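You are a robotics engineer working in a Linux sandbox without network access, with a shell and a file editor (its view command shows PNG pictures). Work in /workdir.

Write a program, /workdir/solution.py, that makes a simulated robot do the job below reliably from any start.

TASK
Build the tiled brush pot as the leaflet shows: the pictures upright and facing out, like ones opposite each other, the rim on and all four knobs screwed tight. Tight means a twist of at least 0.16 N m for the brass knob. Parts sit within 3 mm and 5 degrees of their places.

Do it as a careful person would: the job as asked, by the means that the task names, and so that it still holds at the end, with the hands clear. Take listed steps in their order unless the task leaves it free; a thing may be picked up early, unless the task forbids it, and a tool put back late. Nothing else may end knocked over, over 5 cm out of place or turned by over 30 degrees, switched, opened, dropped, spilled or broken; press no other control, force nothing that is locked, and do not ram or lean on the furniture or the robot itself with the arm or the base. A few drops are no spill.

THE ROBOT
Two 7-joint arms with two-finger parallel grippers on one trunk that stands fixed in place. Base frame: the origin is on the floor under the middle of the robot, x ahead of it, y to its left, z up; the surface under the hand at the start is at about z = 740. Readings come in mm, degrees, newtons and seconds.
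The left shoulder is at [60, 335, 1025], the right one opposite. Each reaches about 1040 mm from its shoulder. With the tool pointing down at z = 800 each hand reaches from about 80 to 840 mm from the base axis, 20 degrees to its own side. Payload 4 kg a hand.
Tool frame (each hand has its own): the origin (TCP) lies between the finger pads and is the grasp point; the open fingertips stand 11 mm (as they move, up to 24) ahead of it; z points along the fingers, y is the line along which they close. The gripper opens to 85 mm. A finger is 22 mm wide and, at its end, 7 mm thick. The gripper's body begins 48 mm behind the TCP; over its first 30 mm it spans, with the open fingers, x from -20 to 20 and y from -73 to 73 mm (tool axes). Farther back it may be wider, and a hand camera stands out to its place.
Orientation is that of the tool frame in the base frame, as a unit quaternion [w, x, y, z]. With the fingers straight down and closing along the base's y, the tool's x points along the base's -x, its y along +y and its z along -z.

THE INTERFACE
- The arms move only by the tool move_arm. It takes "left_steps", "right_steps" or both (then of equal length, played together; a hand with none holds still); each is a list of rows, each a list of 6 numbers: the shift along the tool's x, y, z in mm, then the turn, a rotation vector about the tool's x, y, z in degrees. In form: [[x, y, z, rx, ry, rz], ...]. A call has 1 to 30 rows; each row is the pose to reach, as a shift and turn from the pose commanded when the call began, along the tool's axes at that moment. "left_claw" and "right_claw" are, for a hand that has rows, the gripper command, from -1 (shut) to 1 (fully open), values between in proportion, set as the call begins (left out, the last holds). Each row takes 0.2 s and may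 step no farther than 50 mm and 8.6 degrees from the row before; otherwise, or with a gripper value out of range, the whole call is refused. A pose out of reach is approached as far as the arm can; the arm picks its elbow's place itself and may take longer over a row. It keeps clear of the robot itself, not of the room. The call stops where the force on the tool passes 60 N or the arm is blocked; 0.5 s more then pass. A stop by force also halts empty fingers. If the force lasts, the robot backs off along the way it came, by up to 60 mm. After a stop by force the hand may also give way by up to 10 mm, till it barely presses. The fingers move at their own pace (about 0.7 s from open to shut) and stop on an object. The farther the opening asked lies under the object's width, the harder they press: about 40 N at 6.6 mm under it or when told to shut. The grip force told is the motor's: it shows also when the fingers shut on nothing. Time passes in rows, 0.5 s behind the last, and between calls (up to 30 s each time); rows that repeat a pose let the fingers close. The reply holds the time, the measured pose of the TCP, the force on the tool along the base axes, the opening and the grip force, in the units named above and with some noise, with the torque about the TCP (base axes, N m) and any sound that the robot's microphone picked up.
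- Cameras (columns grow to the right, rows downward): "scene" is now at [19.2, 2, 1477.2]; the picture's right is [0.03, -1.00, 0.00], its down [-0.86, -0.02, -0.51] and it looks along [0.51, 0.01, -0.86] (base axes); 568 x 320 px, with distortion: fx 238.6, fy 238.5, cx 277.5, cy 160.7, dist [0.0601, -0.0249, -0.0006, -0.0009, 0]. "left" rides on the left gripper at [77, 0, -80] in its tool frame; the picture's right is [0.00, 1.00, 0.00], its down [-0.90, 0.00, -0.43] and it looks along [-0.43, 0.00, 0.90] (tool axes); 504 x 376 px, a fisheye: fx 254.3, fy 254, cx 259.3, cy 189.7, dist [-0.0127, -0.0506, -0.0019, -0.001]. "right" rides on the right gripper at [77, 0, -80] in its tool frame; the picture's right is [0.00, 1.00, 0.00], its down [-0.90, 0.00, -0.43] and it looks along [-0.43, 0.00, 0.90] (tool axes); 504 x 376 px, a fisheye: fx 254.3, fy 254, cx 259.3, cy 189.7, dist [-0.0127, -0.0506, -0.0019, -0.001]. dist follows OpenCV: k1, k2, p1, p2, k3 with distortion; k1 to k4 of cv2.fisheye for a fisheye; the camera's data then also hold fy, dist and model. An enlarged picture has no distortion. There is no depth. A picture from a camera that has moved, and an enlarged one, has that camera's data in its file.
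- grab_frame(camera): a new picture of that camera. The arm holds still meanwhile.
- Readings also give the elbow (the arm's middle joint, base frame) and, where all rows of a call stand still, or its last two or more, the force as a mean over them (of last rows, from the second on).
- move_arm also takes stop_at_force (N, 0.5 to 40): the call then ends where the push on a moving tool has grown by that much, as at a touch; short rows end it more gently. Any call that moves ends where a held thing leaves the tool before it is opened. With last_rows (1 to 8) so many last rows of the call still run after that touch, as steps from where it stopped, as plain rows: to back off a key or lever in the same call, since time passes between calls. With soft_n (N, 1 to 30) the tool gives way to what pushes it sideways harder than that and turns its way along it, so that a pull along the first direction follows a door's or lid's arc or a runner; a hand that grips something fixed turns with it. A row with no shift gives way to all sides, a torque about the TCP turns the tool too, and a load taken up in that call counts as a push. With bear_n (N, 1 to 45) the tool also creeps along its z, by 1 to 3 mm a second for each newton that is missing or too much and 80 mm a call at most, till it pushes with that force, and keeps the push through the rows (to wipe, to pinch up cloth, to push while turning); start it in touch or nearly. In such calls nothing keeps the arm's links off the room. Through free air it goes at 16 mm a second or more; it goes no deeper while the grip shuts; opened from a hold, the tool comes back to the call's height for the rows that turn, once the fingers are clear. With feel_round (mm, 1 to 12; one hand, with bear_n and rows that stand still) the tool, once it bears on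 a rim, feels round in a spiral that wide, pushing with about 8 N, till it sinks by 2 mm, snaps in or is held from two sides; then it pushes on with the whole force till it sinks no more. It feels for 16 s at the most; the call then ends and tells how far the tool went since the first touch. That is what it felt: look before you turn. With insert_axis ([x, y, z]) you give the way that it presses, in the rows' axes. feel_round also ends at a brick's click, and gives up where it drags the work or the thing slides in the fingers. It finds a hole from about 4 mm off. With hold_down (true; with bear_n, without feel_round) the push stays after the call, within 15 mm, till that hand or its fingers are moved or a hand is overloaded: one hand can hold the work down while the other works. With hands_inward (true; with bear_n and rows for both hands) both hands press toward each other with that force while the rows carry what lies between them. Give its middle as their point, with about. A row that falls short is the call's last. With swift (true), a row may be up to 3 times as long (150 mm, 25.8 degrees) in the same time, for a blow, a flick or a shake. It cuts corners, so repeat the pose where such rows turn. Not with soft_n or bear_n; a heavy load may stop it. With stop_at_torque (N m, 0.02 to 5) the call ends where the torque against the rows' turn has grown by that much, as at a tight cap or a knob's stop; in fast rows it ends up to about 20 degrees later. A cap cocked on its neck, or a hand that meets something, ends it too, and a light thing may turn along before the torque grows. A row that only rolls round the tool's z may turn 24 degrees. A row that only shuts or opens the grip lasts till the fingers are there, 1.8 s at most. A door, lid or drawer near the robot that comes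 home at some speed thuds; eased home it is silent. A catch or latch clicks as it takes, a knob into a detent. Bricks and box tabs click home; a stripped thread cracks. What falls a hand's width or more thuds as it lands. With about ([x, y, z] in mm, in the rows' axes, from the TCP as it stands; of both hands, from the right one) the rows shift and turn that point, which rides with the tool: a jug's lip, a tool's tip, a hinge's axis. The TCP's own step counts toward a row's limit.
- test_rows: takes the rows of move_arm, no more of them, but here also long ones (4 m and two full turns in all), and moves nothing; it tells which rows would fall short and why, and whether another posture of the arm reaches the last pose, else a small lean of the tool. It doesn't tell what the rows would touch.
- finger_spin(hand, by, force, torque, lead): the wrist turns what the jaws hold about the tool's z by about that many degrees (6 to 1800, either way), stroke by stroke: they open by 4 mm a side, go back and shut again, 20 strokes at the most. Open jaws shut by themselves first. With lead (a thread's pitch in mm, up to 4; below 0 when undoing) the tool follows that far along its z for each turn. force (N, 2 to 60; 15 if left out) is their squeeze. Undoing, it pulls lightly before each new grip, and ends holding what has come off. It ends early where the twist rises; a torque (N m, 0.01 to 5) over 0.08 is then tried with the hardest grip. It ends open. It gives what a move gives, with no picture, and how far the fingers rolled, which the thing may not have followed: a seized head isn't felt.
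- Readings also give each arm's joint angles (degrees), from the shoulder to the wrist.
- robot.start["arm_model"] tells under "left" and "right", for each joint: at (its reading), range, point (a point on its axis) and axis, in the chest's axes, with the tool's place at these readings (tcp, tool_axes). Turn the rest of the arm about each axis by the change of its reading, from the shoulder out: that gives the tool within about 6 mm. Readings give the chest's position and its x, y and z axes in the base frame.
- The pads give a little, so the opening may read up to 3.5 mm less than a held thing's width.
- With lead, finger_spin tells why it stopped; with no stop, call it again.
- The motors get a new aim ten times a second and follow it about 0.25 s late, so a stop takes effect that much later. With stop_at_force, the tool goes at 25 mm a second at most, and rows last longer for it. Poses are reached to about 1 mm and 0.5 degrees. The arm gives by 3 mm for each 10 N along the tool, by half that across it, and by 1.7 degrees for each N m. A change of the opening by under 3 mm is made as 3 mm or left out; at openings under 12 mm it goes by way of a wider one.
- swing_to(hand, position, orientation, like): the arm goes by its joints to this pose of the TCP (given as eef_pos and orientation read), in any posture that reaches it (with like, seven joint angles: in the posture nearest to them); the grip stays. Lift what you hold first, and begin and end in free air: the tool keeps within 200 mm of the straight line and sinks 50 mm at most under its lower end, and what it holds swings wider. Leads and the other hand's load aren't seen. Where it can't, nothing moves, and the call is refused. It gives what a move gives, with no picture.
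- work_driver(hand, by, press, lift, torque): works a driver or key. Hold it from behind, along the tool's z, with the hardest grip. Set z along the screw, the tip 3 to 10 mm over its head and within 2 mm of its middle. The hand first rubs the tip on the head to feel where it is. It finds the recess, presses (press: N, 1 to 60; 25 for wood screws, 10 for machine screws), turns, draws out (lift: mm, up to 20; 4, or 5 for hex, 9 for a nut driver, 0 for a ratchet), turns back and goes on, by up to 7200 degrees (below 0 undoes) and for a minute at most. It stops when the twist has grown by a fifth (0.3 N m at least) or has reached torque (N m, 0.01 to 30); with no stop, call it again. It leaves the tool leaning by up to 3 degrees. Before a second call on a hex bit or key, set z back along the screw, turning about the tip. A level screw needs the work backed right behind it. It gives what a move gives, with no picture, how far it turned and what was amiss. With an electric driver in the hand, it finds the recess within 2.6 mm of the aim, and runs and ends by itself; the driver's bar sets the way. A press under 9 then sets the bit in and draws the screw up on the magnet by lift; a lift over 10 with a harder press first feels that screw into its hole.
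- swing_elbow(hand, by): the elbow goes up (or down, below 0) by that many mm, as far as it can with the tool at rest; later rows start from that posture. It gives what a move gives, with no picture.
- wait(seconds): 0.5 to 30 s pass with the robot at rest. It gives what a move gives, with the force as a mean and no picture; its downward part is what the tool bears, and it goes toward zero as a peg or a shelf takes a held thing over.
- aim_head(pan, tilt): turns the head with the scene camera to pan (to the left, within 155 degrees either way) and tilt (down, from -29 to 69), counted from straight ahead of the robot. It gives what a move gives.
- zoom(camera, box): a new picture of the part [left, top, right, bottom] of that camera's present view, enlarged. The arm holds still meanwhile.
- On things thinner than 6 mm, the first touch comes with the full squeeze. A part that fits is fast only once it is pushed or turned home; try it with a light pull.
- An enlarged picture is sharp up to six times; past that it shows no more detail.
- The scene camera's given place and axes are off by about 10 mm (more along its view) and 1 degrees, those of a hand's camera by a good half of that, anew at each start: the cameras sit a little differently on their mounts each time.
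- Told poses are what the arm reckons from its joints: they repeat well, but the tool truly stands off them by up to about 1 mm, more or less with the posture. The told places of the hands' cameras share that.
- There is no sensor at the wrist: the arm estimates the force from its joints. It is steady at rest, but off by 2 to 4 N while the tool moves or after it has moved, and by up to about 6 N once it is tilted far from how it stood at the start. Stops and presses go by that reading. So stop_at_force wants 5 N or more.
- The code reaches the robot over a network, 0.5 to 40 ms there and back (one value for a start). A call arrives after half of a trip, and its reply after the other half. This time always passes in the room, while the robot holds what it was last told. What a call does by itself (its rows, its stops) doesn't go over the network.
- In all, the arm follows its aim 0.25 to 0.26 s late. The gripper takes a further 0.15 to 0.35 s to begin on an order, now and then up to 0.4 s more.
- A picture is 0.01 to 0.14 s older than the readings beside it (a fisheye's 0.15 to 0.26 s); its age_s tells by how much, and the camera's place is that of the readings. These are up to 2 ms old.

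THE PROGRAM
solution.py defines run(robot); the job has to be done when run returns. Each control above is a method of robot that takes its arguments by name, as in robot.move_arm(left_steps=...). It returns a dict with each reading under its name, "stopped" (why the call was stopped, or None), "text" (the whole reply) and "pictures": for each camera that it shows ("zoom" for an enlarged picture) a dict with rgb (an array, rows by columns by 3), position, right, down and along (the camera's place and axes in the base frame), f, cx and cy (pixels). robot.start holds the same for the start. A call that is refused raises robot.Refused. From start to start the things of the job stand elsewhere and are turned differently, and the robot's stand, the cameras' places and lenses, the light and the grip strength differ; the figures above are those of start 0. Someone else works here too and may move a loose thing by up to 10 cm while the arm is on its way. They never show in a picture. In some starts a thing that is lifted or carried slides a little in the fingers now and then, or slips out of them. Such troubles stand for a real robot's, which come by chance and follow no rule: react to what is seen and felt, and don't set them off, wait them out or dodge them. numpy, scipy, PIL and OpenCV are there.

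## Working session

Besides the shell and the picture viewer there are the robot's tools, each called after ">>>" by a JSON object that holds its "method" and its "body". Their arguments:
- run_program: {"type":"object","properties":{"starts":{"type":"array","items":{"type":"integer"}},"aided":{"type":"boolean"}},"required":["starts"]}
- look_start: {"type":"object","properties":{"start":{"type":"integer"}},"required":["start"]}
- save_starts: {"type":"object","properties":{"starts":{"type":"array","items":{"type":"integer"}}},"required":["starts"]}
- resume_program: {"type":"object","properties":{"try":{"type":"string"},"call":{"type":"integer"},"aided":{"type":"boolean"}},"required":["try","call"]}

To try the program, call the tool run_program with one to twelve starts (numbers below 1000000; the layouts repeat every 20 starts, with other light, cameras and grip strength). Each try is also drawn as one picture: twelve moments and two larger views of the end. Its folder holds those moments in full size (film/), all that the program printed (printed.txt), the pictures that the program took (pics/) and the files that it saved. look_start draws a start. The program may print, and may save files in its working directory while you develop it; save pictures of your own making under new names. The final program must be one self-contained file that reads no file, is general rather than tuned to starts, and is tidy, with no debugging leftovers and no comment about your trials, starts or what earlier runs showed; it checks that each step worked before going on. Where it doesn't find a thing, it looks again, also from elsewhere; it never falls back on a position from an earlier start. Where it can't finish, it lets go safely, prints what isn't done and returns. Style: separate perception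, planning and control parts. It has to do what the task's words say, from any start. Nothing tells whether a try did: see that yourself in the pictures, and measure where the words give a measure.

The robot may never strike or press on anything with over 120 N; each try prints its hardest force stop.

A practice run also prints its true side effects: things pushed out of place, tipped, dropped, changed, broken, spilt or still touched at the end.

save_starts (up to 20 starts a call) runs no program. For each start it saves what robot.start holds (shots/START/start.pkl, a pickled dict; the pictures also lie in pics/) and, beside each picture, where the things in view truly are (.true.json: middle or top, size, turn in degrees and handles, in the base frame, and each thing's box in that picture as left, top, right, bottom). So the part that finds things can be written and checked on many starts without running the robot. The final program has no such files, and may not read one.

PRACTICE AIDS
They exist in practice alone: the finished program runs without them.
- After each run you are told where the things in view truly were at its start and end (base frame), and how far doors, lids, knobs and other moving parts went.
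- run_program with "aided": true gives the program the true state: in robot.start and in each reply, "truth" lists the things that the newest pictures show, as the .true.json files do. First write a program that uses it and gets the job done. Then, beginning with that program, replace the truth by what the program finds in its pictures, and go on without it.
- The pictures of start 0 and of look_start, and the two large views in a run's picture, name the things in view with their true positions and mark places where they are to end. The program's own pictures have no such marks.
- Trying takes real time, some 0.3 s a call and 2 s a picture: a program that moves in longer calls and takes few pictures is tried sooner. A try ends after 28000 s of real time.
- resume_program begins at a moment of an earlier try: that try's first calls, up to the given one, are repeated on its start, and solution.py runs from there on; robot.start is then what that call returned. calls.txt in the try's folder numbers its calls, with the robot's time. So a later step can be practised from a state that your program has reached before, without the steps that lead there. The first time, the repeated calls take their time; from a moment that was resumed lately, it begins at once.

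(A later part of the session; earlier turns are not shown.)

```bash
cd /workdir; cat src/planning.py src/control.py
```

```text
# ======================================================================================
# Planning: reach, routes, viewpoints and grasps
# ======================================================================================

SIDES = {'left': 1.0, 'right': -1.0}
WRIST_BACK = 309.5  # from the TCP back to the wrist
UPPER_ARM, FOREARM = 420.8, 314.3
FULL_STRETCH = 726.0  # from shoulder to wrist, a little short of the straight arm
NEAREST_WRIST = 215.0


@dataclass
class Handling:
    """How a kind of part is gripped and put in; heights in millimetres."""
    width: float
    opening: float
    look_from: float  # over the grasp
    lift: float  # that frees it from its holder
    entry: float  # over its seat, where it first meets the pot
    free: float  # over its seat, where it is above the rods


HANDLING = {
    'post': Handling(24.0, 46, 52, 35, ROD_TIP - SOCKET_FLOOR, ROD_TIP - SOCKET_FLOOR),
    'tile': Handling(7.0, 30, 54, 40, SOCKET_FLOOR + POST_HEIGHT - PLATE_TOP, ROD_TIP - PLATE_TOP),
    'rim': Handling(25.0, 48, 70, 25, ROD_TIP - SOCKET_FLOOR - POST_HEIGHT, ROD_TIP - SOCKET_FLOOR - POST_HEIGHT),
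    'knob': Handling(21.3, 38, 55, 20, KNOB_SINK, KNOB_SINK),
}


def shoulder(hand):
    return np.array([60.0, SIDES[hand] * 335.0, 1025.0])


def wrist_offset(hand, tool):
    return tool[:3, 3] - WRIST_BACK * tool[:3, 2] - shoulder(hand)


def winding(hand, tool):
    """How far the last joint is turned from its one end, near 0, towards its other, near 340."""
    return (SIDES[hand] * (tool_yaw(tool) - bearing(wrist_offset(hand, tool))) + 10) % 360 - 10


def wound_yaw(hand, tool, wound):
    """The tool's yaw, counted on through full turns, at about that winding."""
    rough = bearing(wrist_offset(hand, tool)) + SIDES[hand] * wound
    return rough + wrap(tool_yaw(tool) - rough)


def strain(hand, tool):
    """How awkward a pose is for an arm: 0 is easy, infinite is out of reach."""
    offset = wrist_offset(hand, tool)
    stretch, level = np.linalg.norm(offset), np.linalg.norm(offset[:2])
    wound = winding(hand, tool)
    if stretch > FULL_STRETCH or level < NEAREST_WRIST or not 10 < wound < 335:
        return np.inf
    droop = np.arccos((FOREARM ** 2 + stretch ** 2 - UPPER_ARM ** 2) / (2 * FOREARM * stretch))
    slope = np.arctan2(offset[2], level) - droop
    bend = np.degrees(np.arccos(np.r_[np.cos(slope) * offset[:2] / level, np.sin(slope)] @ tool[:3, 2]))
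    if bend > 112:
        return np.inf
    excess = [(stretch - 670) / 25, (300 - level) / 50, (abs(wound - 175) - 120) / 25, (bend - 100) / 10, (25 - bend) / 15]
    return float(np.sum(np.maximum(excess, 0) ** 2))


def within_reach(hand, tool, stretch=FULL_STRETCH):
    """The pose, shifted level towards or away from the shoulder as far as is needed."""
    offset = wrist_offset(hand, tool)
    level = np.linalg.norm(offset[:2])
    wanted = np.clip(level, NEAREST_WRIST, np.sqrt(stretch ** 2 - offset[2] ** 2))
    return shifted(tool, np.r_[offset[:2] * (wanted / level - 1), 0])


def line(start, start_yaw, goal, goal_yaw):
    """Closely spaced poses after the start, up to the goal."""
    leans = [turn_vector(turn([0, 0, -yaw]) @ tool[:3, :3] @ POINT_DOWN)
             for tool, yaw in ((start, start_yaw), (goal, goal_yaw))]
    shift, swing = goal[:3, 3] - start[:3, 3], goal_yaw - start_yaw
    count = int(max(1, np.ceil(np.linalg.norm(shift) / 5), np.ceil(np.hypot(swing, np.linalg.norm(leans[1] - leans[0])))))
    return [pose(start[:3, 3] + share * shift,
                 turn([0, 0, start_yaw + share * swing]) @ turn(leans[0] + share * (leans[1] - leans[0])) @ POINT_DOWN)
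            for share in np.arange(1, count + 1) / count]


def room(tool, body, solids):
    """The gap between the things on the table and points that ride with the tool."""
    return solids.clearance(transform(tool, body))


def route(hand, start, start_yaw, goal, body, solids):
    """Stretches of poses that take the tool to the goal: straight if that is clear, else over the top."""
    goal_yaw = wound_yaw(hand, goal, winding(hand, goal))
    ends = [(transform(tool, body[::20])[:, :2], room(tool, body, solids)) for tool in (start, goal)]

    def is_clear(tool, margin):
        places = transform(tool, body[::20])[:, :2]
        needed = min(margin, *(gap - 1 + 0.2 * np.abs(places - end).max() for end, gap in ends))
        return room(tool, body, solids) >= needed and transform(tool, body)[:, 2].min() > TABLE_Z

    heights = np.arange(max(start[2, 3], goal[2, 3]), 1150, 15)
    for margin, height in itertools.product((20, 8), [None, *heights]):
        stops = [(start, start_yaw), (goal, goal_yaw)]
        if height is not None:
            stops[1:1] = [(at_height(tool, height), yaw) for tool, yaw in stops if height - tool[2, 3] > 1]
        stretches = [[within_reach(hand, tool, FULL_STRETCH + 3) for tool in line(*one, *other)]
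                     for one, other in zip(stops, stops[1:])]
        if all(is_clear(tool, margin) for stretch in stretches for tool in stretch[::3]):
            return stretches
    return None


def cheapest(options, further_cost):
    """The best of (cost, option) pairs, working out the further cost only where it may matter."""
    best_cost, best = np.inf, None
    for cost, option in sorted(options, key=lambda pair: pair[0]):
        if cost >= best_cost:
            break
        cost += further_cost(option)
        if cost < best_cost:
            best_cost, best = cost, option
    return best_cost, best


def aimed_poses(lens, eye, yaws, leans=(0, 15, 30)):
    """Tool poses that put the camera at the eye."""
    poses = [tool_pose((0, 0, 0), yaw, lean) for yaw in yaws for lean in leans]
    return [shifted(tool, eye - (tool @ lens.mount)[:3, 3]) for tool in poses]


def grasps(part):
    """(Cost, tool pose in the part's frame) for the ways to grip an upright part."""
    tip = fingertip_reach(HANDLING[part.kind].width)
    result = []
    for lean in (0, 15, 30, -15):
        low_corner = pose((5 * np.sign(lean), 0, -tip))
        height = 1.5 + 6 * abs(np.sin(np.radians(lean)))
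        if part.kind == 'post':
            tools = [tool_pose((0, 0, POST_HEIGHT - 11), yaw, lean) for yaw in range(0, 360, 90)]
        elif part.kind == 'tile':
            tools = [tool_pose((0, 0, TILE_HEIGHT - 7), yaw, lean) for yaw in (0, 180)]
        elif part.kind == 'rim':
            tools = [upright(0, 0, 0, side) @ tool_pose((0, 47.5, height), yaw, lean) @ low_corner
                     for side in range(0, 360, 90) for yaw in (0, 180)]
        else:
            tools = [tool_pose((0, 0, height), yaw, lean) @ low_corner for yaw in range(0, 360, 20)]
        result += [(abs(lean) / 10 + (lean < 0), tool) for tool in tools]
    return result


def seats(kind, place):
    """The poses, in the frame of the pot's base, in which a part fills one of the four places."""
    quarter = upright(0, 0, 0, 90 * place)
    if kind == 'post':
        return [quarter @ upright(-PITCH, -PITCH, SOCKET_FLOOR)]
    if kind == 'tile':
        return [quarter @ upright(0, -PITCH, PLATE_TOP)]
    if kind == 'rim':
        return [upright(0, 0, SOCKET_FLOOR + POST_HEIGHT, yaw) for yaw in range(0, 360, 90)]
    return [quarter @ upright(-PITCH, -PITCH, ROD_TIP - KNOB_SINK, yaw) for yaw in range(0, 360, 30)]


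@dataclass
class Transfer:
    hand: str
    part: Part
    grasp: np.ndarray
    place: int
    seat: np.ndarray


def crowding(tool, kind, height, solids):
    """How tight it is for the open gripper at a pose and on its way down there."""
    body = gripper_shape(HANDLING[kind].opening).skin
    gap = min(room(raised(tool, up), body, solids) for up in np.linspace(0, height, 4))
    return np.inf if gap < 4 else (max(0, 20 - gap) / 7) ** 2


def plan_transfer(parts, place, base, others, busy_hand):
    """The easiest way to bring one of the parts to a place in the pot, and its cost."""
    kind = parts[0].kind
    handling = HANDLING[kind]
    options = []
    for part, hand in itertools.product(parts, SIDES):
        for cost, grasp in grasps(part):
            pick = part.pose @ grasp
            cost += (hand != busy_hand) + strain(hand, raised(pick, handling.look_from)) + 0.2 * strain(hand, pick)
            for seat in seats(kind, place) if np.isfinite(cost) else ():
                put = base.pose @ seat @ grasp
                swing = abs(winding(hand, put) - winding(hand, pick)) / 300
                options.append((cost + swing + strain(hand, raised(put, handling.free + 8)) + 0.2 * strain(hand, put),
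                                Transfer(hand, part, grasp, place, seat)))
    solids = {part: Solids([other for other in others if other is not part]) for part in parts}
    at_pick = {}

    def further_cost(transfer):
        part, grasp = transfer.part, transfer.grasp
        key = (part, grasp.tobytes())
        if key not in at_pick:
            at_pick[key] = crowding(part.pose @ grasp, kind, handling.look_from, solids[part])
        if np.isinf(at_pick[key]):
            return np.inf
        return at_pick[key] + 0.3 * crowding(base.pose @ transfer.seat @ grasp, kind, handling.free, solids[part])

    return cheapest(options, further_cost)


def screwing_poses(hand, knob):
    """The tool's poses at the start and end of a long tightening stroke on a knob that sits on a rod."""
    tool = knob.pose @ tool_pose((0, 0, 2.5 + fingertip_reach(HANDLING['knob'].width)), 0)
    middle = bearing(wrist_offset(hand, tool)) + SIDES[hand] * 172
    return [tool_pose(tool[:3, 3], middle + side * STROKE / 2) for side in (1, -1)]


STROKE = 264.0


# ======================================================================================
# Control: moving one arm, gripping and taking pictures
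# ======================================================================================

ROWS_PER_CALL = 30
ROW_TURN = 8.3


class Mishap(Exception):
    """A step did not go as planned; the table has to be looked at anew."""


class Link:
    """The robot and its newest readings."""

    def __init__(self, robot):
        self.robot = robot
        self.readings = robot.start

    def call(self, name, **arguments):
        try:
            reply = getattr(self.robot, name)(**arguments)
        except self.robot.Refused as refusal:
            raise Mishap(f'{name} was refused: {refusal}') from refusal
        if 'left_eef_pos' in reply:
            self.readings = reply
        return reply


class Arm:
    def __init__(self, link, hand):
        self.link, self.hand = link, hand
        self.lens = Lens(link.readings['pictures'][hand], self.pose)
        self.load = None  # the held part, posed in the tool frame

    def reading(self, name):
        return self.link.readings[f'{self.hand}_{name}']

    @property
    def pose(self):
        w, x, y, z = self.reading('orientation')
        return pose(self.reading('eef_pos'), Rotation.from_quat([x, y, z, w]).as_matrix())

    @property
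    def yaw(self):
        return wound_yaw(self.hand, self.pose, 180 - self.reading('joint angles')[6])

    @property
    def opening(self):
        return round(self.reading('grip_width'))

    def gripper(self, tool=None):
        return Part('gripper', self.pose if tool is None else tool, gripper_shape(self.opening))

    def carried(self, tool=None):
        """The held part in the base frame, as a list of one or none."""
        return [self.load.at((self.pose if tool is None else tool) @ self.load.pose)] if self.load else []

    @property
    def body(self):
        """Points on the gripper and its load, in the tool frame."""
        load = [transform(self.load.pose, self.load.shape.skin)] if self.load else []
        return np.concatenate([gripper_shape(self.opening).skin, *load])

    def send(self, poses, **options):
        """One call through the poses; tells why it was stopped, if it was."""
        steps = [inverse(self.pose) @ tool for tool in poses]
        rows = [[float(value) for value in np.r_[step[:3, 3], turn_vector(step)]] for step in steps]
        stopped = self.link.call('move_arm', **{f'{self.hand}_steps': rows}, **options)['stopped']
        if self.load and self.reading('grip_width') < HANDLING[self.load.kind].width - 4.5:
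            kind, self.load = self.load.kind, None
            raise Mishap(f'the {kind} slipped out of the fingers')
        return stopped

    def follow(self, path, step, still=0, **options):
        """Go along closely spaced poses, starting and ending gently."""
        rows, last = [], self.pose
        for tool, following in zip(path, path[1:]):
            move = inverse(last) @ following
            limit = 0.5 if not rows else 1.0
            if np.linalg.norm(move[:3, 3]) > step * limit or np.linalg.norm(turn_vector(move)) > ROW_TURN * limit:
                rows.append(tool)
                last = tool
        rows += [path[-1]] * (1 + still)
        size = int(np.ceil(len(rows) / np.ceil(len(rows) / ROWS_PER_CALL)))
        for first in range(0, len(rows), size):
            if first:
                rows[first - 1:first] = [self.pose]
                if np.linalg.norm(turn_vector(inverse(self.pose) @ rows[first])) > 8.5:
                    self.glide(rows[first])
            stopped = self.send(rows[first:first + size], **options)
            if stopped:
                return stopped
        return None

    def glide(self, goal, step=20.0, still=0, **options):
        """A straight move."""
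        path = line(self.pose, self.yaw, goal, self.yaw + wrap(tool_yaw(goal) - self.yaw))
        return self.follow(path, step, still, **options)

    def feel_to(self, goal, force):
        """A slow straight move that ends at a touch; tells whether there was one."""
        return self.glide(goal, step=10.0, stop_at_force=force) is not None

    def miss(self, goal):
        off = inverse(goal) @ self.pose
        return float(np.linalg.norm(off[:3, 3])), float(np.linalg.norm(turn_vector(off)))

    def travel(self, goal, solids, still=2):
        """A move through free air, round or over whatever is in the way."""
        stretches = route(self.hand, self.pose, self.yaw, goal, self.body, solids)
        if stretches is None:
            raise Mishap('there is no clear way for the arm')
        for stretch in stretches:
            sinks = self.pose[2, 3] - stretch[-1][2, 3] > 2 * flat_distance(self.pose, stretch[-1])
            stopped = self.follow(stretch, 25.0 if sinks else 45.0, still if stretch is stretches[-1] else 0)
            distance, angle = self.miss(stretch[-1])
            if stopped or distance > 8 or angle > 4:
                raise Mishap(f'the {self.hand} arm did not arrive: {stopped or "out of reach"}')

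    def home_in(self, goal, point):
        """Come down on a pose till a point that rides with the tool is right over its place."""
        for _ in range(4):
            self.glide(goal, step=10.0)
            if np.linalg.norm((transform(self.pose, point) - transform(goal, point))[:2]) < 0.5:
                return

    def set_opening(self, width):
        self.send([self.pose], **{f'{self.hand}_claw': float(np.clip(width / 42.5 - 1, -1, 1))})

    def release(self, width):
        self.load = None
        self.set_opening(width)

    def roll(self, goal, degrees, torque=None):
        """Turn about the tool's own axis, by up to a full turn, while drifting to the goal's place."""
        count = int(np.ceil(abs(degrees) / 12))
        path = line(self.pose, self.yaw, goal, self.yaw + degrees + wrap(tool_yaw(goal) - self.yaw - degrees))
        rows = [path[round(share * len(path)) - 1] for share in np.arange(1, count + 1) / count]
        return self.send(rows, **({'stop_at_torque': torque} if torque else {}))

    def spin(self, degrees, torque):
        """Let the wrist tighten what is between the fingers; tells whether it reached the torque."""
        reply = self.link.call('finger_spin', hand=self.hand, by=degrees, torque=torque, lead=1.0)
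        return 'torque' in (reply['stopped'] or '')

    @property
    def is_contorted(self):
        joints = self.reading('joint angles')
        return abs(joints[0]) > 105 or abs(joints[2]) > 125 or abs(joints[4]) > 120 or joints[5] < 0

    def swing(self, goal):
        """Go by the joints to a pose in free air, arriving with the elbow up."""
        x, y, z, w = Rotation.from_matrix(goal[:3, :3]).as_quat()
        like = [-bearing(wrist_offset(self.hand, goal)), 20, 0, 90, 0, 70, 180 - winding(self.hand, goal)]
        self.link.call('swing_to', hand=self.hand, position=goal[:3, 3].tolist(),
                       orientation=[float(value) for value in (w, x, y, z)], like=[float(value) for value in like])

    def snap(self, box):
        reply = self.link.call('zoom', camera=self.hand, box=box)
        return self.lens.view(reply['pictures']['zoom'], self.gripper())

    def look_at(self, parts, margin):
        """An enlarged picture of what the gripper leaves in sight of the parts."""
        points = np.concatenate([transform(part.pose, part.shape.points) for part in parts])
        seen = self.lens.sees(self.pose, points, [self.gripper()])
        return self.snap(self.lens.box_around(self.pose, points[seen] if seen.any() else points, margin))
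```

```bash
cd /workdir; cat dev.py lay.py t1.py t7.py dump.py; cat solution.py | tail -330
```

```text
import pickle,sys,time,json,os
for m in ('geometry','parts','edges','survey','planning'):
    if os.path.exists(f'/workdir/src/{m}.py'): exec(compile(open(f'/workdir/src/{m}.py').read(),m,'exec'))
from dump import sheet
np.set_printoptions(precision=2,suppress=True,linewidth=160)
def mkview(s,err=np.eye(4)):
    p=s['pic']; R=np.c_[p['right'],p['down'],p['along']]; U,_,V=np.linalg.svd(R)
    return View(cv2.imdecode(p['png'],1).astype(np.float32),pose(p['position'],U@V)@err,p['f'],np.array([p['cx'],p['cy']]),Part('gripper',s['tool'],gripper_shape(s['width'])))
KIND={'pot base':'base','grooved post':'post','tall fish tile':'tile','tall flower tile':'tile','square rim':'rim','brass knob':'knob','peg stand':'stand','tile rack':'rack'}
def truth_parts(tr): return [Part(KIND[t['name']],upright(*t['centre'][:2],t['foot_top_z'][0],t['yaw'])) for t in tr if t['name'] in KIND]
def overlay(view,parts,others=(),sc=1):
    im=np.ascontiguousarray(cv2.resize(np.clip(view.image,0,255).astype(np.uint8),None,fx=sc,fy=sc,interpolation=cv2.INTER_CUBIC))
    e=read_edges(parts,[view],others,3.0)
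    if e is None: return im
    tol=np.hypot(.25,.8*e.grain); o,c=e.nearest(np.zeros(len(tol)),1.5*tol); ok=(abs(o)<1.5*tol)&(c>.2)
    for u,k in zip((view.project(e.points)[0]+.5)*sc-.5,ok): cv2.circle(im,(int(u[0]*16),int(u[1]*16)),18,(0,255,0) if k else (255,0,255),-1,cv2.LINE_AA,4)
    return im
def moved(parts,m): return [p.at(m.motion@p.pose) for p in parts]
def load(s): return pickle.load(open(f'/workdir/runs/009_start{s}/shots.pkl','rb'))
import json,pickle,numpy as np
exec(open('src/geometry.py').read()); exec(open('src/arm0.py').read())
def layout(s):
    th={}
    for c in ['scene','left','right']:
        for t in json.load(open(f'shots/{s}/pics/000_{c}.true.json'))['things']: th[(t['name'],tuple(t['centre']))]=t
    by={}
    for (n,c),t in th.items(): by.setdefault(n,[]).append(upright(c[0],c[1],t['foot_top_z'][0],t['yaw']))
    return by
if __name__=='__main__':
  for s in range(20):
    by=layout(s); b=by['pot base'][0]; d=pickle.load(open(f'shots/{s}/start.pkl','rb'))
    rods=transform(b,[[x,y,159] for x in(-45,45) for y in(-45,45)])
    st=[[int(stretch(h,tool_pose(r,0))) for r in rods] for h in('left','right')]
    print(s,b[:2,3],int(yaw_of(b)),st,'best',max(map(min,zip(*st))),[round(j) for j in d['left_joint angles']],[round(j) for j in d['right_joint angles']])
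from dev import *
ims=[]; ERR={}
for st in (1,2,3,4,8,12):
    S=load(st)
    for hand in('left','right'):
        cal=[s for s in S if s['tag']=='cal' and s['hand']==hand]
        b=[p for s in cal for p in truth_parts(s['truth']) if p.kind=='base'][0]
        vs=[mkview(s) for s in cal]; t=time.time()
        ms=[match([b],[v],ANY_WAY) for v in vs]
        err,P,r=camera_error(vs,[m.motion@b.pose for m in ms])
        ERR[st,hand]=err
        print(st,hand,'sup',np.array([m.support for m in ms]),'err',err[:3,3],turn_vector(err),'base',P[:3,3]-b.pose[:3,3],round(wrap(yaw_of(P)-yaw_of(b.pose)),2),'res',round(r,2),'t',round(time.time()-t,1))
        for s in cal:
            v=mkview(s,err); m=match([b.at(P)],[v],UNMOVED); D=m.motion@P
            if st in(1,2): print('      ',D[:3,3]-P[:3,3],turn_vector(m.motion),round(m.support,2),m.count)
        if st in (1,8): ims+=[overlay(v,moved([b],m)) for v,m in list(zip(vs,ms))[:3:2]]
sheet(ims,4,0.95,'v/d.png'); pickle.dump(ERR,open('v/err.pkl','wb'))
ims=[]
for st,k in((1,1),(8,6),(3,2),(12,7)):
    S=load(st); s=[s for s in S if s['tag']=='cal'][k]; b=[p for p in truth_parts(s['truth']) if p.kind=='base'][0]
    v=mkview(s,ERR[st,s['hand']]); m=match([b],[v],ANY_WAY); b=moved([b],m)[0]; o=overlay(v,[b],sc=6)
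    for c in CORNERS:
        u=(v.project(transform(b.pose,[*c,136]))[0]*6).astype(int); ims.append(cv2.getRectSubPix(o,(220,220),(float(u[0]),float(u[1]))))
sheet(ims,8,1,'v/d1.png')
from dev import *
ERR=pickle.load(open('v/err.pkl','rb')); ims=[]
TableMap._bp=staticmethod(TableMap.best_place)
def bp(*a):
    r=TableMap._bp(*a); SC.append(round(float(r[0]),2)); return r
TableMap.best_place=staticmethod(bp)
for st in(1,2,3,4,8,12):
    A=load(st); S=[s for s in A if s['tag']=='survey']; vs=[mkview(s,ERR[st,s['hand']]) for s in S]; SC=[]
    T={(p.kind,*p.pose[:2,3]):p for s in A[:18] for p in truth_parts(s['truth'])}.values()
    t=time.time(); M=TableMap(vs); w=M.wood.copy(); pa=M.paper.copy()
    ps=[M.take(k) for k in('base','stand','rack','rim')]+[M.take_leaflet()]+[M.take('knob') for k in range(7)]; ps=[p for p in ps if p]
    print(st,SC,round(time.time()-t,1))
    im=np.ascontiguousarray((np.dstack([w,np.maximum(w*.6,pa),pa])*200).astype(np.uint8)); out=[]
    for p in ps:
        c=transform(p.pose,box_corners([[p.shape.boxes[:,0].min(0),p.shape.boxes[:,1].max(0)]])[0])
        cv2.polylines(im,[cv2.convexHull(((c[:,1::-1]-[-700,200])/2).astype(np.int32))],True,(0,255,0))
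        if p.kind=='leaflet': continue
        m=match([p],vs,ON_TABLE); p.pose=m.motion@p.pose; q=min((q for q in T if q.kind==p.kind),key=lambda q:flat_distance(q.pose,p.pose),default=p)
        out.append(f'{p.kind} {m.support:.2f} e{flat_distance(p.pose,q.pose):.1f}'+(f' w{M.warmth[np.hypot(MAP_X-p.pose[0,3],MAP_Y-p.pose[1,3])<8].mean():.2f}' if p.kind=='knob' else ''))
    print('   ',*out); ims.append(im[::-1,::-1]); t=time.time()
    stand=[p for p in ps if p.kind=='stand'][0]; rack=[p for p in ps if p.kind=='rack'][0]
    for kind,h,yaws in(('post',stand,(0,90,180,270)),('tile',rack,(0,))):
        row=[Part(kind,h.pose@upright(0,y,12)) for y in HOLDER_PLACES]; out=[]
        for p in row[:4 if kind=='post' or st in(3,12) else 0]:
            oth=[o for o in row+ps if o is not p]; q=min((q for q in T if q.kind==kind),key=lambda q:flat_distance(q.pose,p.pose),default=p)
            c=[p.at(p.pose@upright(0,0,0,y)) for y in yaws]; c.sort(key=lambda r:abs(wrap(yaw_of(r.pose)-yaw_of(q.pose))))
            out.append([round(match([r],vs,(2,2,1,1,1,3),oth).support,2) for r in c])
            if kind=='tile':
                rv=[mkview(s,ERR[st,'right']) for s in A if s['tag']=='rack']
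                out[-1]+=[picture_on(p.at(p.pose@upright(0,0,0,y)),V,oth) for V in(vs,rv) for y in(0,180)]
        print('   ',out,round(time.time()-t,1))
    print('    empty',[round(match([Part(k,h.pose@upright(0,y,12))],vs,(2,2,1,1,1,3),ps).support,2) for k,h in(('post',stand),('tile',rack)) for y in(-62,0,62)])
sheet(ims,3,0.9,'v/d.png')
import pickle,cv2,sys,numpy as np
def sheet(ims,nc,sc,out,labels=None):
    ims=[cv2.resize(i,None,fx=sc,fy=sc,interpolation=cv2.INTER_AREA if sc<1 else cv2.INTER_CUBIC) for i in ims]
    h=max(i.shape[0] for i in ims); w=max(i.shape[1] for i in ims); nr=(len(ims)+nc-1)//nc
    M=np.zeros((nr*h,nc*w,3),np.uint8)
    for k,i in enumerate(ims):
        i=np.ascontiguousarray(i)
        if labels: cv2.putText(i,str(labels[k]),(3,14),cv2.FONT_HERSHEY_SIMPLEX,0.45,(255,255,0),1)
        M[k//nc*h:k//nc*h+i.shape[0],k%nc*w:k%nc*w+i.shape[1]]=i
    cv2.imwrite(out,M[...,::-1])
if __name__=='__main__':
    S=pickle.load(open(sys.argv[1],'rb')); pat=sys.argv[2]
    S=[(i,s) for i,s in enumerate(S) if any(p in s['tag'] for p in pat.split(','))]
    sheet([cv2.imdecode(s['pic']['png'],1) for i,s in S],int(sys.argv[3]),float(sys.argv[4]),'v/d.png',[f"{i} {s['tag']} {s['hand'][0]}" for i,s in S])
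import itertools
import re
from dataclasses import dataclass, field

import cv2
import numpy as np
from scipy import ndimage
from scipy.spatial.transform import Rotation

# ======================================================================================
# Geometry: poses are 4 x 4 matrices in the base frame, in millimetres and degrees
# ======================================================================================

TABLE_Z = 740.0
UP = np.array([0.0, 0.0, 1.0])
POINT_DOWN = np.diag([-1.0, 1.0, -1.0])


def pose(position=(0.0, 0.0, 0.0), rotation=None):
    result = np.eye(4)
    result[:3, 3] = position
    if rotation is not None:
        result[:3, :3] = rotation
    return result


def turn(vector):
    return Rotation.from_rotvec(np.asarray(vector, float), degrees=True).as_matrix()


def turn_vector(rotation):
    return Rotation.from_matrix(rotation[:3, :3]).as_rotvec(degrees=True)


def upright(x, y, z, yaw=0.0):
    return pose((x, y, z), turn([0, 0, yaw]))


def tool_pose(position, yaw, lean=0.0):
    """A tool that points down; a positive lean swings its tip towards its camera's side."""
    return pose(position, turn([0, 0, yaw]) @ POINT_DOWN @ turn([0, lean, 0]))


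def inverse(T):
    return pose(-T[:3, :3].T @ T[:3, 3], T[:3, :3].T)


def transform(T, points):
    return np.asarray(points, float) @ T[:3, :3].T + T[:3, 3]


def shifted(T, offset):
    return pose(T[:3, 3] + offset, T[:3, :3])


def raised(T, height):
    return shifted(T, UP * height)


def at_height(T, z):
    return raised(T, z - T[2, 3])


def wrap(angle, period=360.0):
    return (angle + period / 2) % period - period / 2


def bearing(vector):
    return float(np.degrees(np.arctan2(vector[1], vector[0])))


def yaw_of(rotation):
    """The part of a rotation that is about the vertical."""
    return bearing((rotation[0, 0] + rotation[1, 1], rotation[1, 0] - rotation[0, 1]))


def tool_yaw(T):
    return yaw_of(T[:3, :3] @ POINT_DOWN)


def tilt_of(T):
    return float(np.degrees(np.arccos(np.clip(T[2, 2], -1, 1))))


def flat_distance(a, b):
    return float(np.linalg.norm(a[:2, 3] - b[:2, 3]))


def unit(vectors):
    return vectors / (np.linalg.norm(vectors, axis=-1, keepdims=True) + 1e-12)
SHOULDER = {'left': np.array([60.0, 335.0, 1025.0]), 'right': np.array([60.0, -335.0, 1025.0])}
SIDE = {'left': 1.0, 'right': -1.0}
WRIST_BACK = 309.5
def azimuth(hand,T): return bearing(transform(T,[0,0,-WRIST_BACK])-SHOULDER[hand])
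def winding(hand,T): return (SIDE[hand]*(tool_yaw(T)-azimuth(hand,T))+10)%360-10
def stretch(hand,T): return np.linalg.norm(transform(T,[0,0,-WRIST_BACK])-SHOULDER[hand])
class Link:
    def __init__(s,robot): s.robot=robot; s.state=robot.start; s.shots=[]; s.truth=[]
    def call(s,name,**k):
        r=getattr(s.robot,name)(**k)
        if 'left_eef_pos' in r: s.state=r
        if 'truth' in r: s.truth=r['truth']
        extra=[l[:150] for l in r['text'].split('\n') if not l.startswith(('t:','left_','right_','chest','head ','left joints','right joints','truth')) and 'times; it has' not in l and 'changed by as much' not in l]
        if extra: print('   !',name,s.state['t'],extra)
        return r
class Arm:
    def __init__(s,link,hand): s.link=link; s.hand=hand
    def read(s,k): return s.link.state[s.hand+'_'+k]
    @property
    def pose(s):
        w,x,y,z=s.read('orientation'); return pose(s.read('eef_pos'),Rotation.from_quat([x,y,z,w]).as_matrix())
    def wound_yaw(s):
        e=azimuth(s.hand,s.pose)+SIDE[s.hand]*(180-s.read('joint angles')[6]); return e+wrap(tool_yaw(s.pose)-e)
    def move(s,goal,step=45,settle=1,rewind=False,width=None,**k):
        y0=s.wound_yaw()
        y1=azimuth(s.hand,goal)+SIDE[s.hand]*winding(s.hand,goal) if rewind else y0+wrap(tool_yaw(goal)-y0)
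        if width is not None: k[s.hand+'_claw']=float(np.clip(width/42.5-1,-1,1))
        while True:
            T=s.pose; y0=s.wound_yaw()
            t0,t1=[turn_vector(turn([0,0,-y])@X[:3,:3]@POINT_DOWN) for y,X in((y0,T),(y1,goal))]
            n=int(max(1,np.ceil(np.linalg.norm(goal[:3,3]-T[:3,3])/step),np.ceil(np.hypot(y1-y0,np.linalg.norm(t1-t0))/8)))
            f=list(np.r_[(np.arange(n)+.5)/n,1]) if n>2 else list((np.arange(n)+1)/n)
            last=len(f)<=21
            f=f+[1]*settle if last else f[:20]
            rows=[]
            for a in f:
                X=inverse(T)@pose(T[:3,3]+a*(goal[:3,3]-T[:3,3]),turn([0,0,y0+a*(y1-y0)])@turn(t0+a*(t1-t0))@POINT_DOWN)
                rows.append([float(v) for v in np.r_[X[:3,3],turn_vector(X)]])
            r=s.link.call('move_arm',**{s.hand+'_steps':rows},**k)
            if last or r['stopped'] or 'out of reach' in r['text']: return r
    def grip(s,w): return s.link.call('move_arm',**{s.hand+'_steps':[[0]*6],s.hand+'_claw':float(np.clip(w/42.5-1,-1,1))})
    def snap(s,box,tag):
        r=s.link.call('zoom',camera=s.hand,box=[int(v) for v in box]); pic=dict(r['pictures']['zoom'])
        pic['png']=cv2.imencode('.png',pic.pop('rgb'))[1]
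        s.link.shots.append(dict(tag=tag,hand=s.hand,tool=s.pose,pic=pic,width=s.read('grip_width'),truth=r.get('truth'),j=s.read('joint angles'),t=s.link.state['t']))
    def snap_at(s,pts,tag,margin=8):
        v=transform(inverse(s.pose@pose([77,0,-80],turn([0,0,90])@turn([25.4,0,0]).T)),pts) if 0 else (transform(inverse(s.pose),pts)-[77,0,-80])@np.array([[0,1,0],[-.9034,0,-.4289],[-.4289,0,.9034]]).T
        rr=np.hypot(v[:,0],v[:,1]); th=np.arctan2(rr,v[:,2])
        u=np.array([259.3,189.7])+(254*th*(1-0.0127*th**2-0.05*th**4)/rr)[:,None]*v[:,:2]
        lo,hi=u.min(0)-margin,u.max(0)+margin; c=(lo+hi)/2; h=max(40,(hi-lo).max()/2)
        s.snap([max(0,c[0]-h),max(0,c[1]-h),min(504,c[0]+h),min(376,c[1]+h)],tag)
import pickle
def corners(T,lo,hi): return transform(T,list(itertools.product(*zip(lo,hi))))
def run(robot):
    K=Link(robot); L,R=Arm(K,'left'),Arm(K,'right')
    def park(A): A.move(tool_pose([330,SIDE[A.hand]*520,1080],SIDE[A.hand]*70),rewind=True)
    known={}
    def tr(name,near=None):
        ts=[t for t in K.call('grab_frame',camera='scene')['truth']+robot.start['truth'] if t['name']==name]
        t=ts[0] if near is None else min(ts,key=lambda t:np.hypot(*(np.array(t['centre'][:2])-near)))
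        return upright(*t['centre'][:2],t['foot_top_z'][0],t['yaw'])
    def best(A,opts): return min(opts,key=lambda T:max(0,stretch(A.hand,T)-700)*10+abs(winding(A.hand,T)-60)*.1)
    def rep(A,tag): print(tag,A.link.state['t'],A.read('eef_pos'),[round(j) for j in A.read('joint angles')],A.read('grip_width'),round(winding(A.hand,A.pose)))
    for A,B in((L,R),(R,L)):
        park(B); sg=SIDE[A.hand]
        for x,y in[(450,380),(620,330),(600,60),(440,60)]:
            p=np.array([x,sg*y,1090.]); A.move(tool_pose(p,bearing(p-SHOULDER[A.hand])+sg*20),settle=2,rewind=True)
            A.snap([110,0,410,270],'survey')
        b=tr('pot base'); c=b[:3,3]; az=bearing(c-SHOULDER[A.hand])
        for u,lean,off in[(20,0,-40),(100,0,0),(180,20,0),(260,0,-30),(330,-10,0)]:
            for back in range(0,200,10):
                T=tool_pose(c+UP*215,az+sg*u,lean); T=shifted(T,T[:3,:3]@[25+off,0,0]-back*turn([0,0,az])[:,0]); T=at_height(T,945)
                if stretch(A.hand,T)<712: break
            A.move(T,settle=2,rewind=True); rep(A,'cal'); A.snap_at(np.r_[corners(b,[-65,-65,0],[65,65,17]),corners(b,[-48,-48,0],[48,48,139])],'cal')
        A.move(at_height(A.pose,1000) if stretch(A.hand,at_height(A.pose,1000))<720 else A.pose)
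        park(A)
    def cycle(A,name,idx,gz,lo,hi,yaws,off,width,carry):
        P=tr(name,np.array([t for t in robot.start['truth'] if t['name']==name][idx]['centre'][:2]))
        G=best(A,[at_height(shifted(tool_pose(P[:3,3],yaw_of(P)+y),turn([0,0,yaw_of(P)+y])@off),990) for y in yaws])
        if stretch(A.hand,G)>722: print('skip',name); return
        A.move(G,rewind=True,settle=2,width=width); A.snap_at(corners(P,lo,hi),name+' far',30)
        A.move(at_height(G,max(gz+75,900)),settle=2); A.snap_at(corners(P,lo,hi),name+' near')
        P2=tr(name,P[:2,3])
        if flat_distance(P,P2)>2: print('MOVED',name,P[:3,3],P2[:3,3]); A.move(G); return
        G=at_height(G,gz); A.move(raised(G,30)); A.move(G,stop_at_force=10); A.grip(0); rep(A,'gripped '+name)
        H=inverse(A.pose)@P; A.snap_at(corners(A.pose@H,lo,hi),name+' gripped')
        A.move(raised(G,35),step=15); A.move(at_height(G,carry),settle=2); A.snap_at(corners(A.pose@H,lo,hi),name+' held')
        b=tr('pot base'); az=bearing(b[:3,3]-SHOULDER[A.hand]); T=at_height(G,carry); T[:2,3]=b[:2,3]-50*turn([0,0,az])[:2,0]
        if stretch(A.hand,T)<722:
            A.move(T,settle=2); A.snap_at(corners(A.pose@H,lo,hi),name+' hover'); A.snap_at(np.r_[corners(b,[-65,-65,0],[65,65,17]),corners(b,[-48,-48,0],[48,48,139])],'base under '+name)
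        A.move(at_height(G,carry),settle=2); A.snap_at(corners(A.pose@H,lo,hi),name+' back'); rep(A,'back')
        for sh in K.shots[-5:]:
            ts=[t for t in sh['truth'] if t['name']==name]
            if ts and 'far' not in sh['tag'] and 'near' not in sh['tag']:
                t=min(ts,key=lambda t:np.linalg.norm(t['centre']-sh['tool'][:3,3])); print('    ',sh['tag'],transform(inverse(sh['tool']),t['centre']).round(1),t['tilt'])
        A.move(raised(G,40)); A.move(raised(G,38)); A.move(raised(G,.5),stop_at_force=8); A.grip(width); A.move(at_height(G,990))
    cycle(L,'grooved post',0,848,[-12,-12,0],[12,12,105],[0,180],[0,0,0],45,1000)
    cycle(L,'grooved post',1,848,[-12,-12,0],[12,12,105],[90,270],[0,0,0],45,1000)
    cycle(L,'square rim',0,765,[-60,-60,0],[60,60,12],[0,90,180,270],[0,47.5,0],48,930)
    park(L)
    P=tr('tile rack'); T=tool_pose(transform(P,[0,-60,230]),yaw_of(P)+90); R.move(T,rewind=True,settle=2); R.snap_at(corners(P,[-48,-125,0],[48,125,111]),'rack')
    cycle(R,'tall fish tile',0,846,[-38,-4,0],[38,4,99],[0,180],[0,0,0],30,990)
    cycle(R,'tall flower tile',0,846,[-38,-4,0],[38,4,99],[0,180],[0,0,0],30,990)
    ks=[t for t in robot.start['truth'] if t['name']=='brass knob']; rk=tr('tile rack')
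    i=int(np.argmax([abs(transform(inverse(rk),t['centre'])[0])*(t['centre'][1]<rk[1,3])*(t['centre'][0]<690) for t in ks]))
    if ks[i]['centre'][1]<rk[1,3]-130: cycle(R,'brass knob',i,765,[-11,-11,0],[11,11,19],[yaw_of(rk)-ks[i]['yaw']+180],[0,0,0],40,930)
    pickle.dump(K.shots,open('shots.pkl','wb'))
```

View /workdir/start0/pics/000_scene.png

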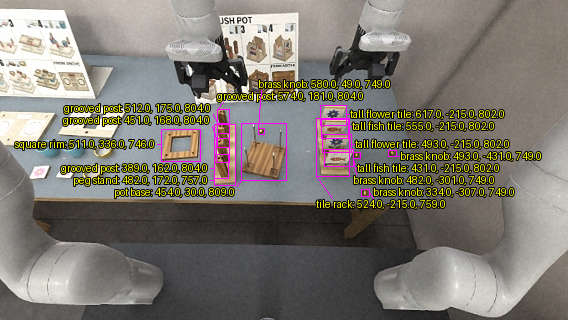

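```bash
cd /workdir; ls v | head -80; ls runs; time python t1.py 2>&1 | grep -v '^   ' ; time python t7.py
```

```text
a.png
b.png
d.png
d1.png
d2.png
err.pkl
002_start1
003_start1
004_start1
005_start0
006_start0
007_start0
008_start0
009_start1
009_start12
009_start2
009_start3
009_start4
009_start8
1 left sup [0.59 0.52 0.57 0.48 0.52] err [-0.48  0.64 -6.09] [0.06 0.21 0.6 ] base [ 0.57  0.28 -0.01] -0.17 res 0.55 t 0.6
1 right sup [0.52 0.49 0.41 0.47 0.52] err [ 1.58 -6.47 -5.88] [-0.   -0.19 -0.27] base [0.63 1.22 0.03] 0.16 res 0.53 t 0.6
2 left sup [0.48 0.48 0.42 0.48 0.46] err [-0.44 -0.68 -2.22] [0.15 0.25 0.31] base [-0.08  0.68 -0.01] 0.36 res 0.4 t 0.6
2 right sup [0.52 0.46 0.46 0.4  0.49] err [-9.96  5.76  1.07] [ 0.44 -0.03  0.35] base [ 0.42 -0.8  -0.02] 0.01 res 0.57 t 0.5
3 left sup [0.54 0.49 0.54 0.56 0.49] err [ 1.74 -3.58 -6.25] [-0.5   0.05 -0.22] base [ 0.46  0.02 -0.03] 0.17 res 0.39 t 0.6
3 right sup [0.51 0.47 0.53 0.57 0.5 ] err [-0.58  2.93 -5.93] [-0.24  0.7   0.4 ] base [-0.29  1.23 -0.02] 0.38 res 0.34 t 0.6
4 left sup [0.6  0.48 0.53 0.46 0.51] err [-1.07  1.12 -7.6 ] [-0.25 -0.37 -0.36] base [-0.4  -0.37  0.01] -0.06 res 0.43 t 0.6
4 right sup [0.53 0.47 0.42 0.43 0.54] err [ 5.67  1.26 -3.25] [0.45 0.4  0.14] base [ 0.03 -1.38  0.01] -0.11 res 0.43 t 0.6
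8 left sup [0.49 0.45 0.5  0.47 0.49] err [-1.74  0.67 -1.45] [0.   0.27 0.04] base [ 0.11 -0.35 -0.03] 0.39 res 0.42 t 0.5
8 right sup [0.5  0.49 0.44 0.42 0.45] err [5.75 1.66 1.26] [-0.16  0.33  0.4 ] base [ 0.12 -1.74 -0.  ] 0.42 res 0.52 t 0.5
12 left sup [0.5  0.48 0.46 0.44 0.45] err [-1.15  2.47 -1.53] [ 0.1   0.44 -0.12] base [ 0.45  0.4  -0.07] 0.59 res 0.47 t 0.6
12 right sup [0.45 0.42 0.37 0.39 0.36] err [ 5.8  -3.48  8.26] [0.03 0.62 0.3 ] base [-0.78 -0.04 -0.02] 0.45 res 0.76 t 0.6
1 [0.96, 0.98, 0.93, 0.92, 0.75, 1.0, 1.0, 1.0, 1.0, 0.72, 0.69, 0.69] 2.6
    base 0.54 e0.7 stand 0.56 e0.7 rack 0.61 e0.2 rim 0.71 e0.8 knob 0.45 e1.1 w1.23 knob 0.48 e2.5 w1.16 knob 0.59 e1.3 w1.25 knob 0.62 e1.7 w1.25 knob 0.51 e841.8 w0.08 knob 0.24 e678.0 w0.17 knob 0.43 e757.1 w0.08
    [[0.54, 0.46, 0.43, 0.34], [0.54, 0.42, 0.48, 0.35], [0.58, 0.5, 0.48, 0.39], [0.51, 0.46, 0.46, 0.4]] 4.1
    [] 4.1
    empty [0.1, 0.08, 0.11, 0.18, 0.11, 0.12]
2 [0.94, 0.98, 0.95, 0.89, 0.79, 1.0, 1.0, 1.0, 1.0, 0.79, 0.77, 0.77] 2.6
    base 0.46 e0.4 stand 0.52 e0.6 rack 0.48 e0.7 rim 0.63 e1.0 knob 0.52 e1.8 w1.01 knob 0.57 e1.7 w1.16 knob 0.58 e2.2 w1.21 knob 0.60 e2.2 w1.03 knob 0.25 e672.2 w0.13 knob 0.23 e688.8 w0.17 knob 0.30 e691.0 w0.31
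    [[0.43, 0.36, 0.39, 0.32], [0.3, 0.27, 0.24, 0.2], [0.33, 0.23, 0.27, 0.19], [0.31, 0.28, 0.29, 0.26]] 4.5
    [] 4.5
    empty [0.1, 0.1, 0.04, 0.09, 0.06, 0.01]
3 [0.99, 0.95, 0.78, 0.91, 0.79, 1.0, 1.0, 1.0, 1.0, 0.81, 0.78, 0.79] 2.6
    base 0.44 e0.5 stand 0.47 e0.5 rack 0.53 e1.9 rim 0.63 e0.9 knob 0.38 e0.3 w1.04 knob 0.57 e0.3 w0.93 knob 0.57 e1.6 w1.04 knob 0.62 e1.6 w1.07 knob 0.40 e581.3 w0.16 knob 0.24 e599.0 w0.15 knob 0.27 e601.4 w0.15
    [[0.45, 0.4, 0.39, 0.32], [0.42, 0.35, 0.34, 0.27], [0.44, 0.39, 0.35, 0.3], [0.44, 0.37, 0.39, 0.31]] 4.9
    [[0.51, None, 'flower', None, 'flower'], [0.51, None, None, None, 'fish'], [0.57, None, 'flower', None, 'flower'], [0.46, None, None, None, None]] 5.7
    empty [0.2, 0.14, 0.07, 0.19, 0.12, 0.09]
4 [0.94, 0.97, 0.7, 0.89, 0.74, 1.0, 1.0, 1.0, 0.99, 0.78, 0.76, 0.74] 2.7
    base 0.55 e1.2 stand 0.49 e0.9 rack 0.52 e1.3 rim 0.67 e0.7 knob 0.57 e3.1 w0.88 knob 0.64 e2.1 w0.75 knob 0.58 e1.0 w0.83 knob 0.46 e3.3 w0.89 knob 0.33 e623.8 w0.20 knob 0.34 e191.3 w0.72 knob 0.20 e628.1 w0.17
    [[0.47, 0.45, 0.42, 0.38], [0.47, 0.38, 0.38, 0.3], [0.46, 0.4, 0.35, 0.3], [0.49, 0.41, 0.47, 0.39]] 4.9
    [] 4.9
    empty [0.16, 0.09, 0.09, 0.18, 0.13, 0.1]
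8 [0.95, 0.91, 0.86, 0.95, 0.65, 0.98, 0.96, 0.93, 0.92, 0.67, 0.65, 0.57] 2.7
    base 0.55 e1.7 stand 0.52 e0.8 rack 0.55 e2.0 rim 0.63 e0.5 knob 0.65 e2.4 w1.03 knob 0.55 e2.1 w0.90 knob 0.59 e1.8 w0.85 knob 0.59 e0.8 w0.80 knob 0.36 e565.4 w0.09 knob 0.27 e553.3 w0.08 knob 0.23 e606.5 w0.27
    [[0.54, 0.5, 0.47, 0.4], [0.53, 0.44, 0.46, 0.37], [0.57, 0.48, 0.48, 0.39], [0.5, 0.4, 0.44, 0.33]] 5.0
    [] 5.0
    empty [0.15, 0.1, 0.1, 0.17, 0.11, 0.09]
12 [0.95, 0.94, 0.85, 0.94, 0.67, 0.99, 0.98, 0.98, 0.97, 0.7, 0.67, 0.66] 2.6
    base 0.38 e1.4 stand 0.40 e0.6 rack 0.53 e1.2 rim 0.59 e1.6 knob 0.59 e1.2 w1.02 knob 0.26 e0.6 w0.78 knob 0.40 e1.0 w0.71 knob 0.29 e1.9 w0.69 knob 0.35 e536.0 w0.18 knob 0.25 e545.3 w0.13 knob 0.33 e573.2 w0.29
    [[0.38, 0.34, 0.35, 0.29], [0.35, 0.3, 0.28, 0.24], [0.21, 0.19, 0.17, 0.17], [0.23, 0.22, 0.18, 0.12]] 5.2
    [[0.47, None, 'flower', None, 'flower'], [0.41, None, None, None, 'fish'], [0.42, None, None, None, None], [0.41, None, None, None, None]] 6.0
    empty [0.14, 0.1, 0.13, 0.1, 0.12, 0.04]
real	0m15.398s
user	0m29.321s
sys	0m0.626s

real	1m10.323s
user	1m53.595s
sys	0m0.638s
```

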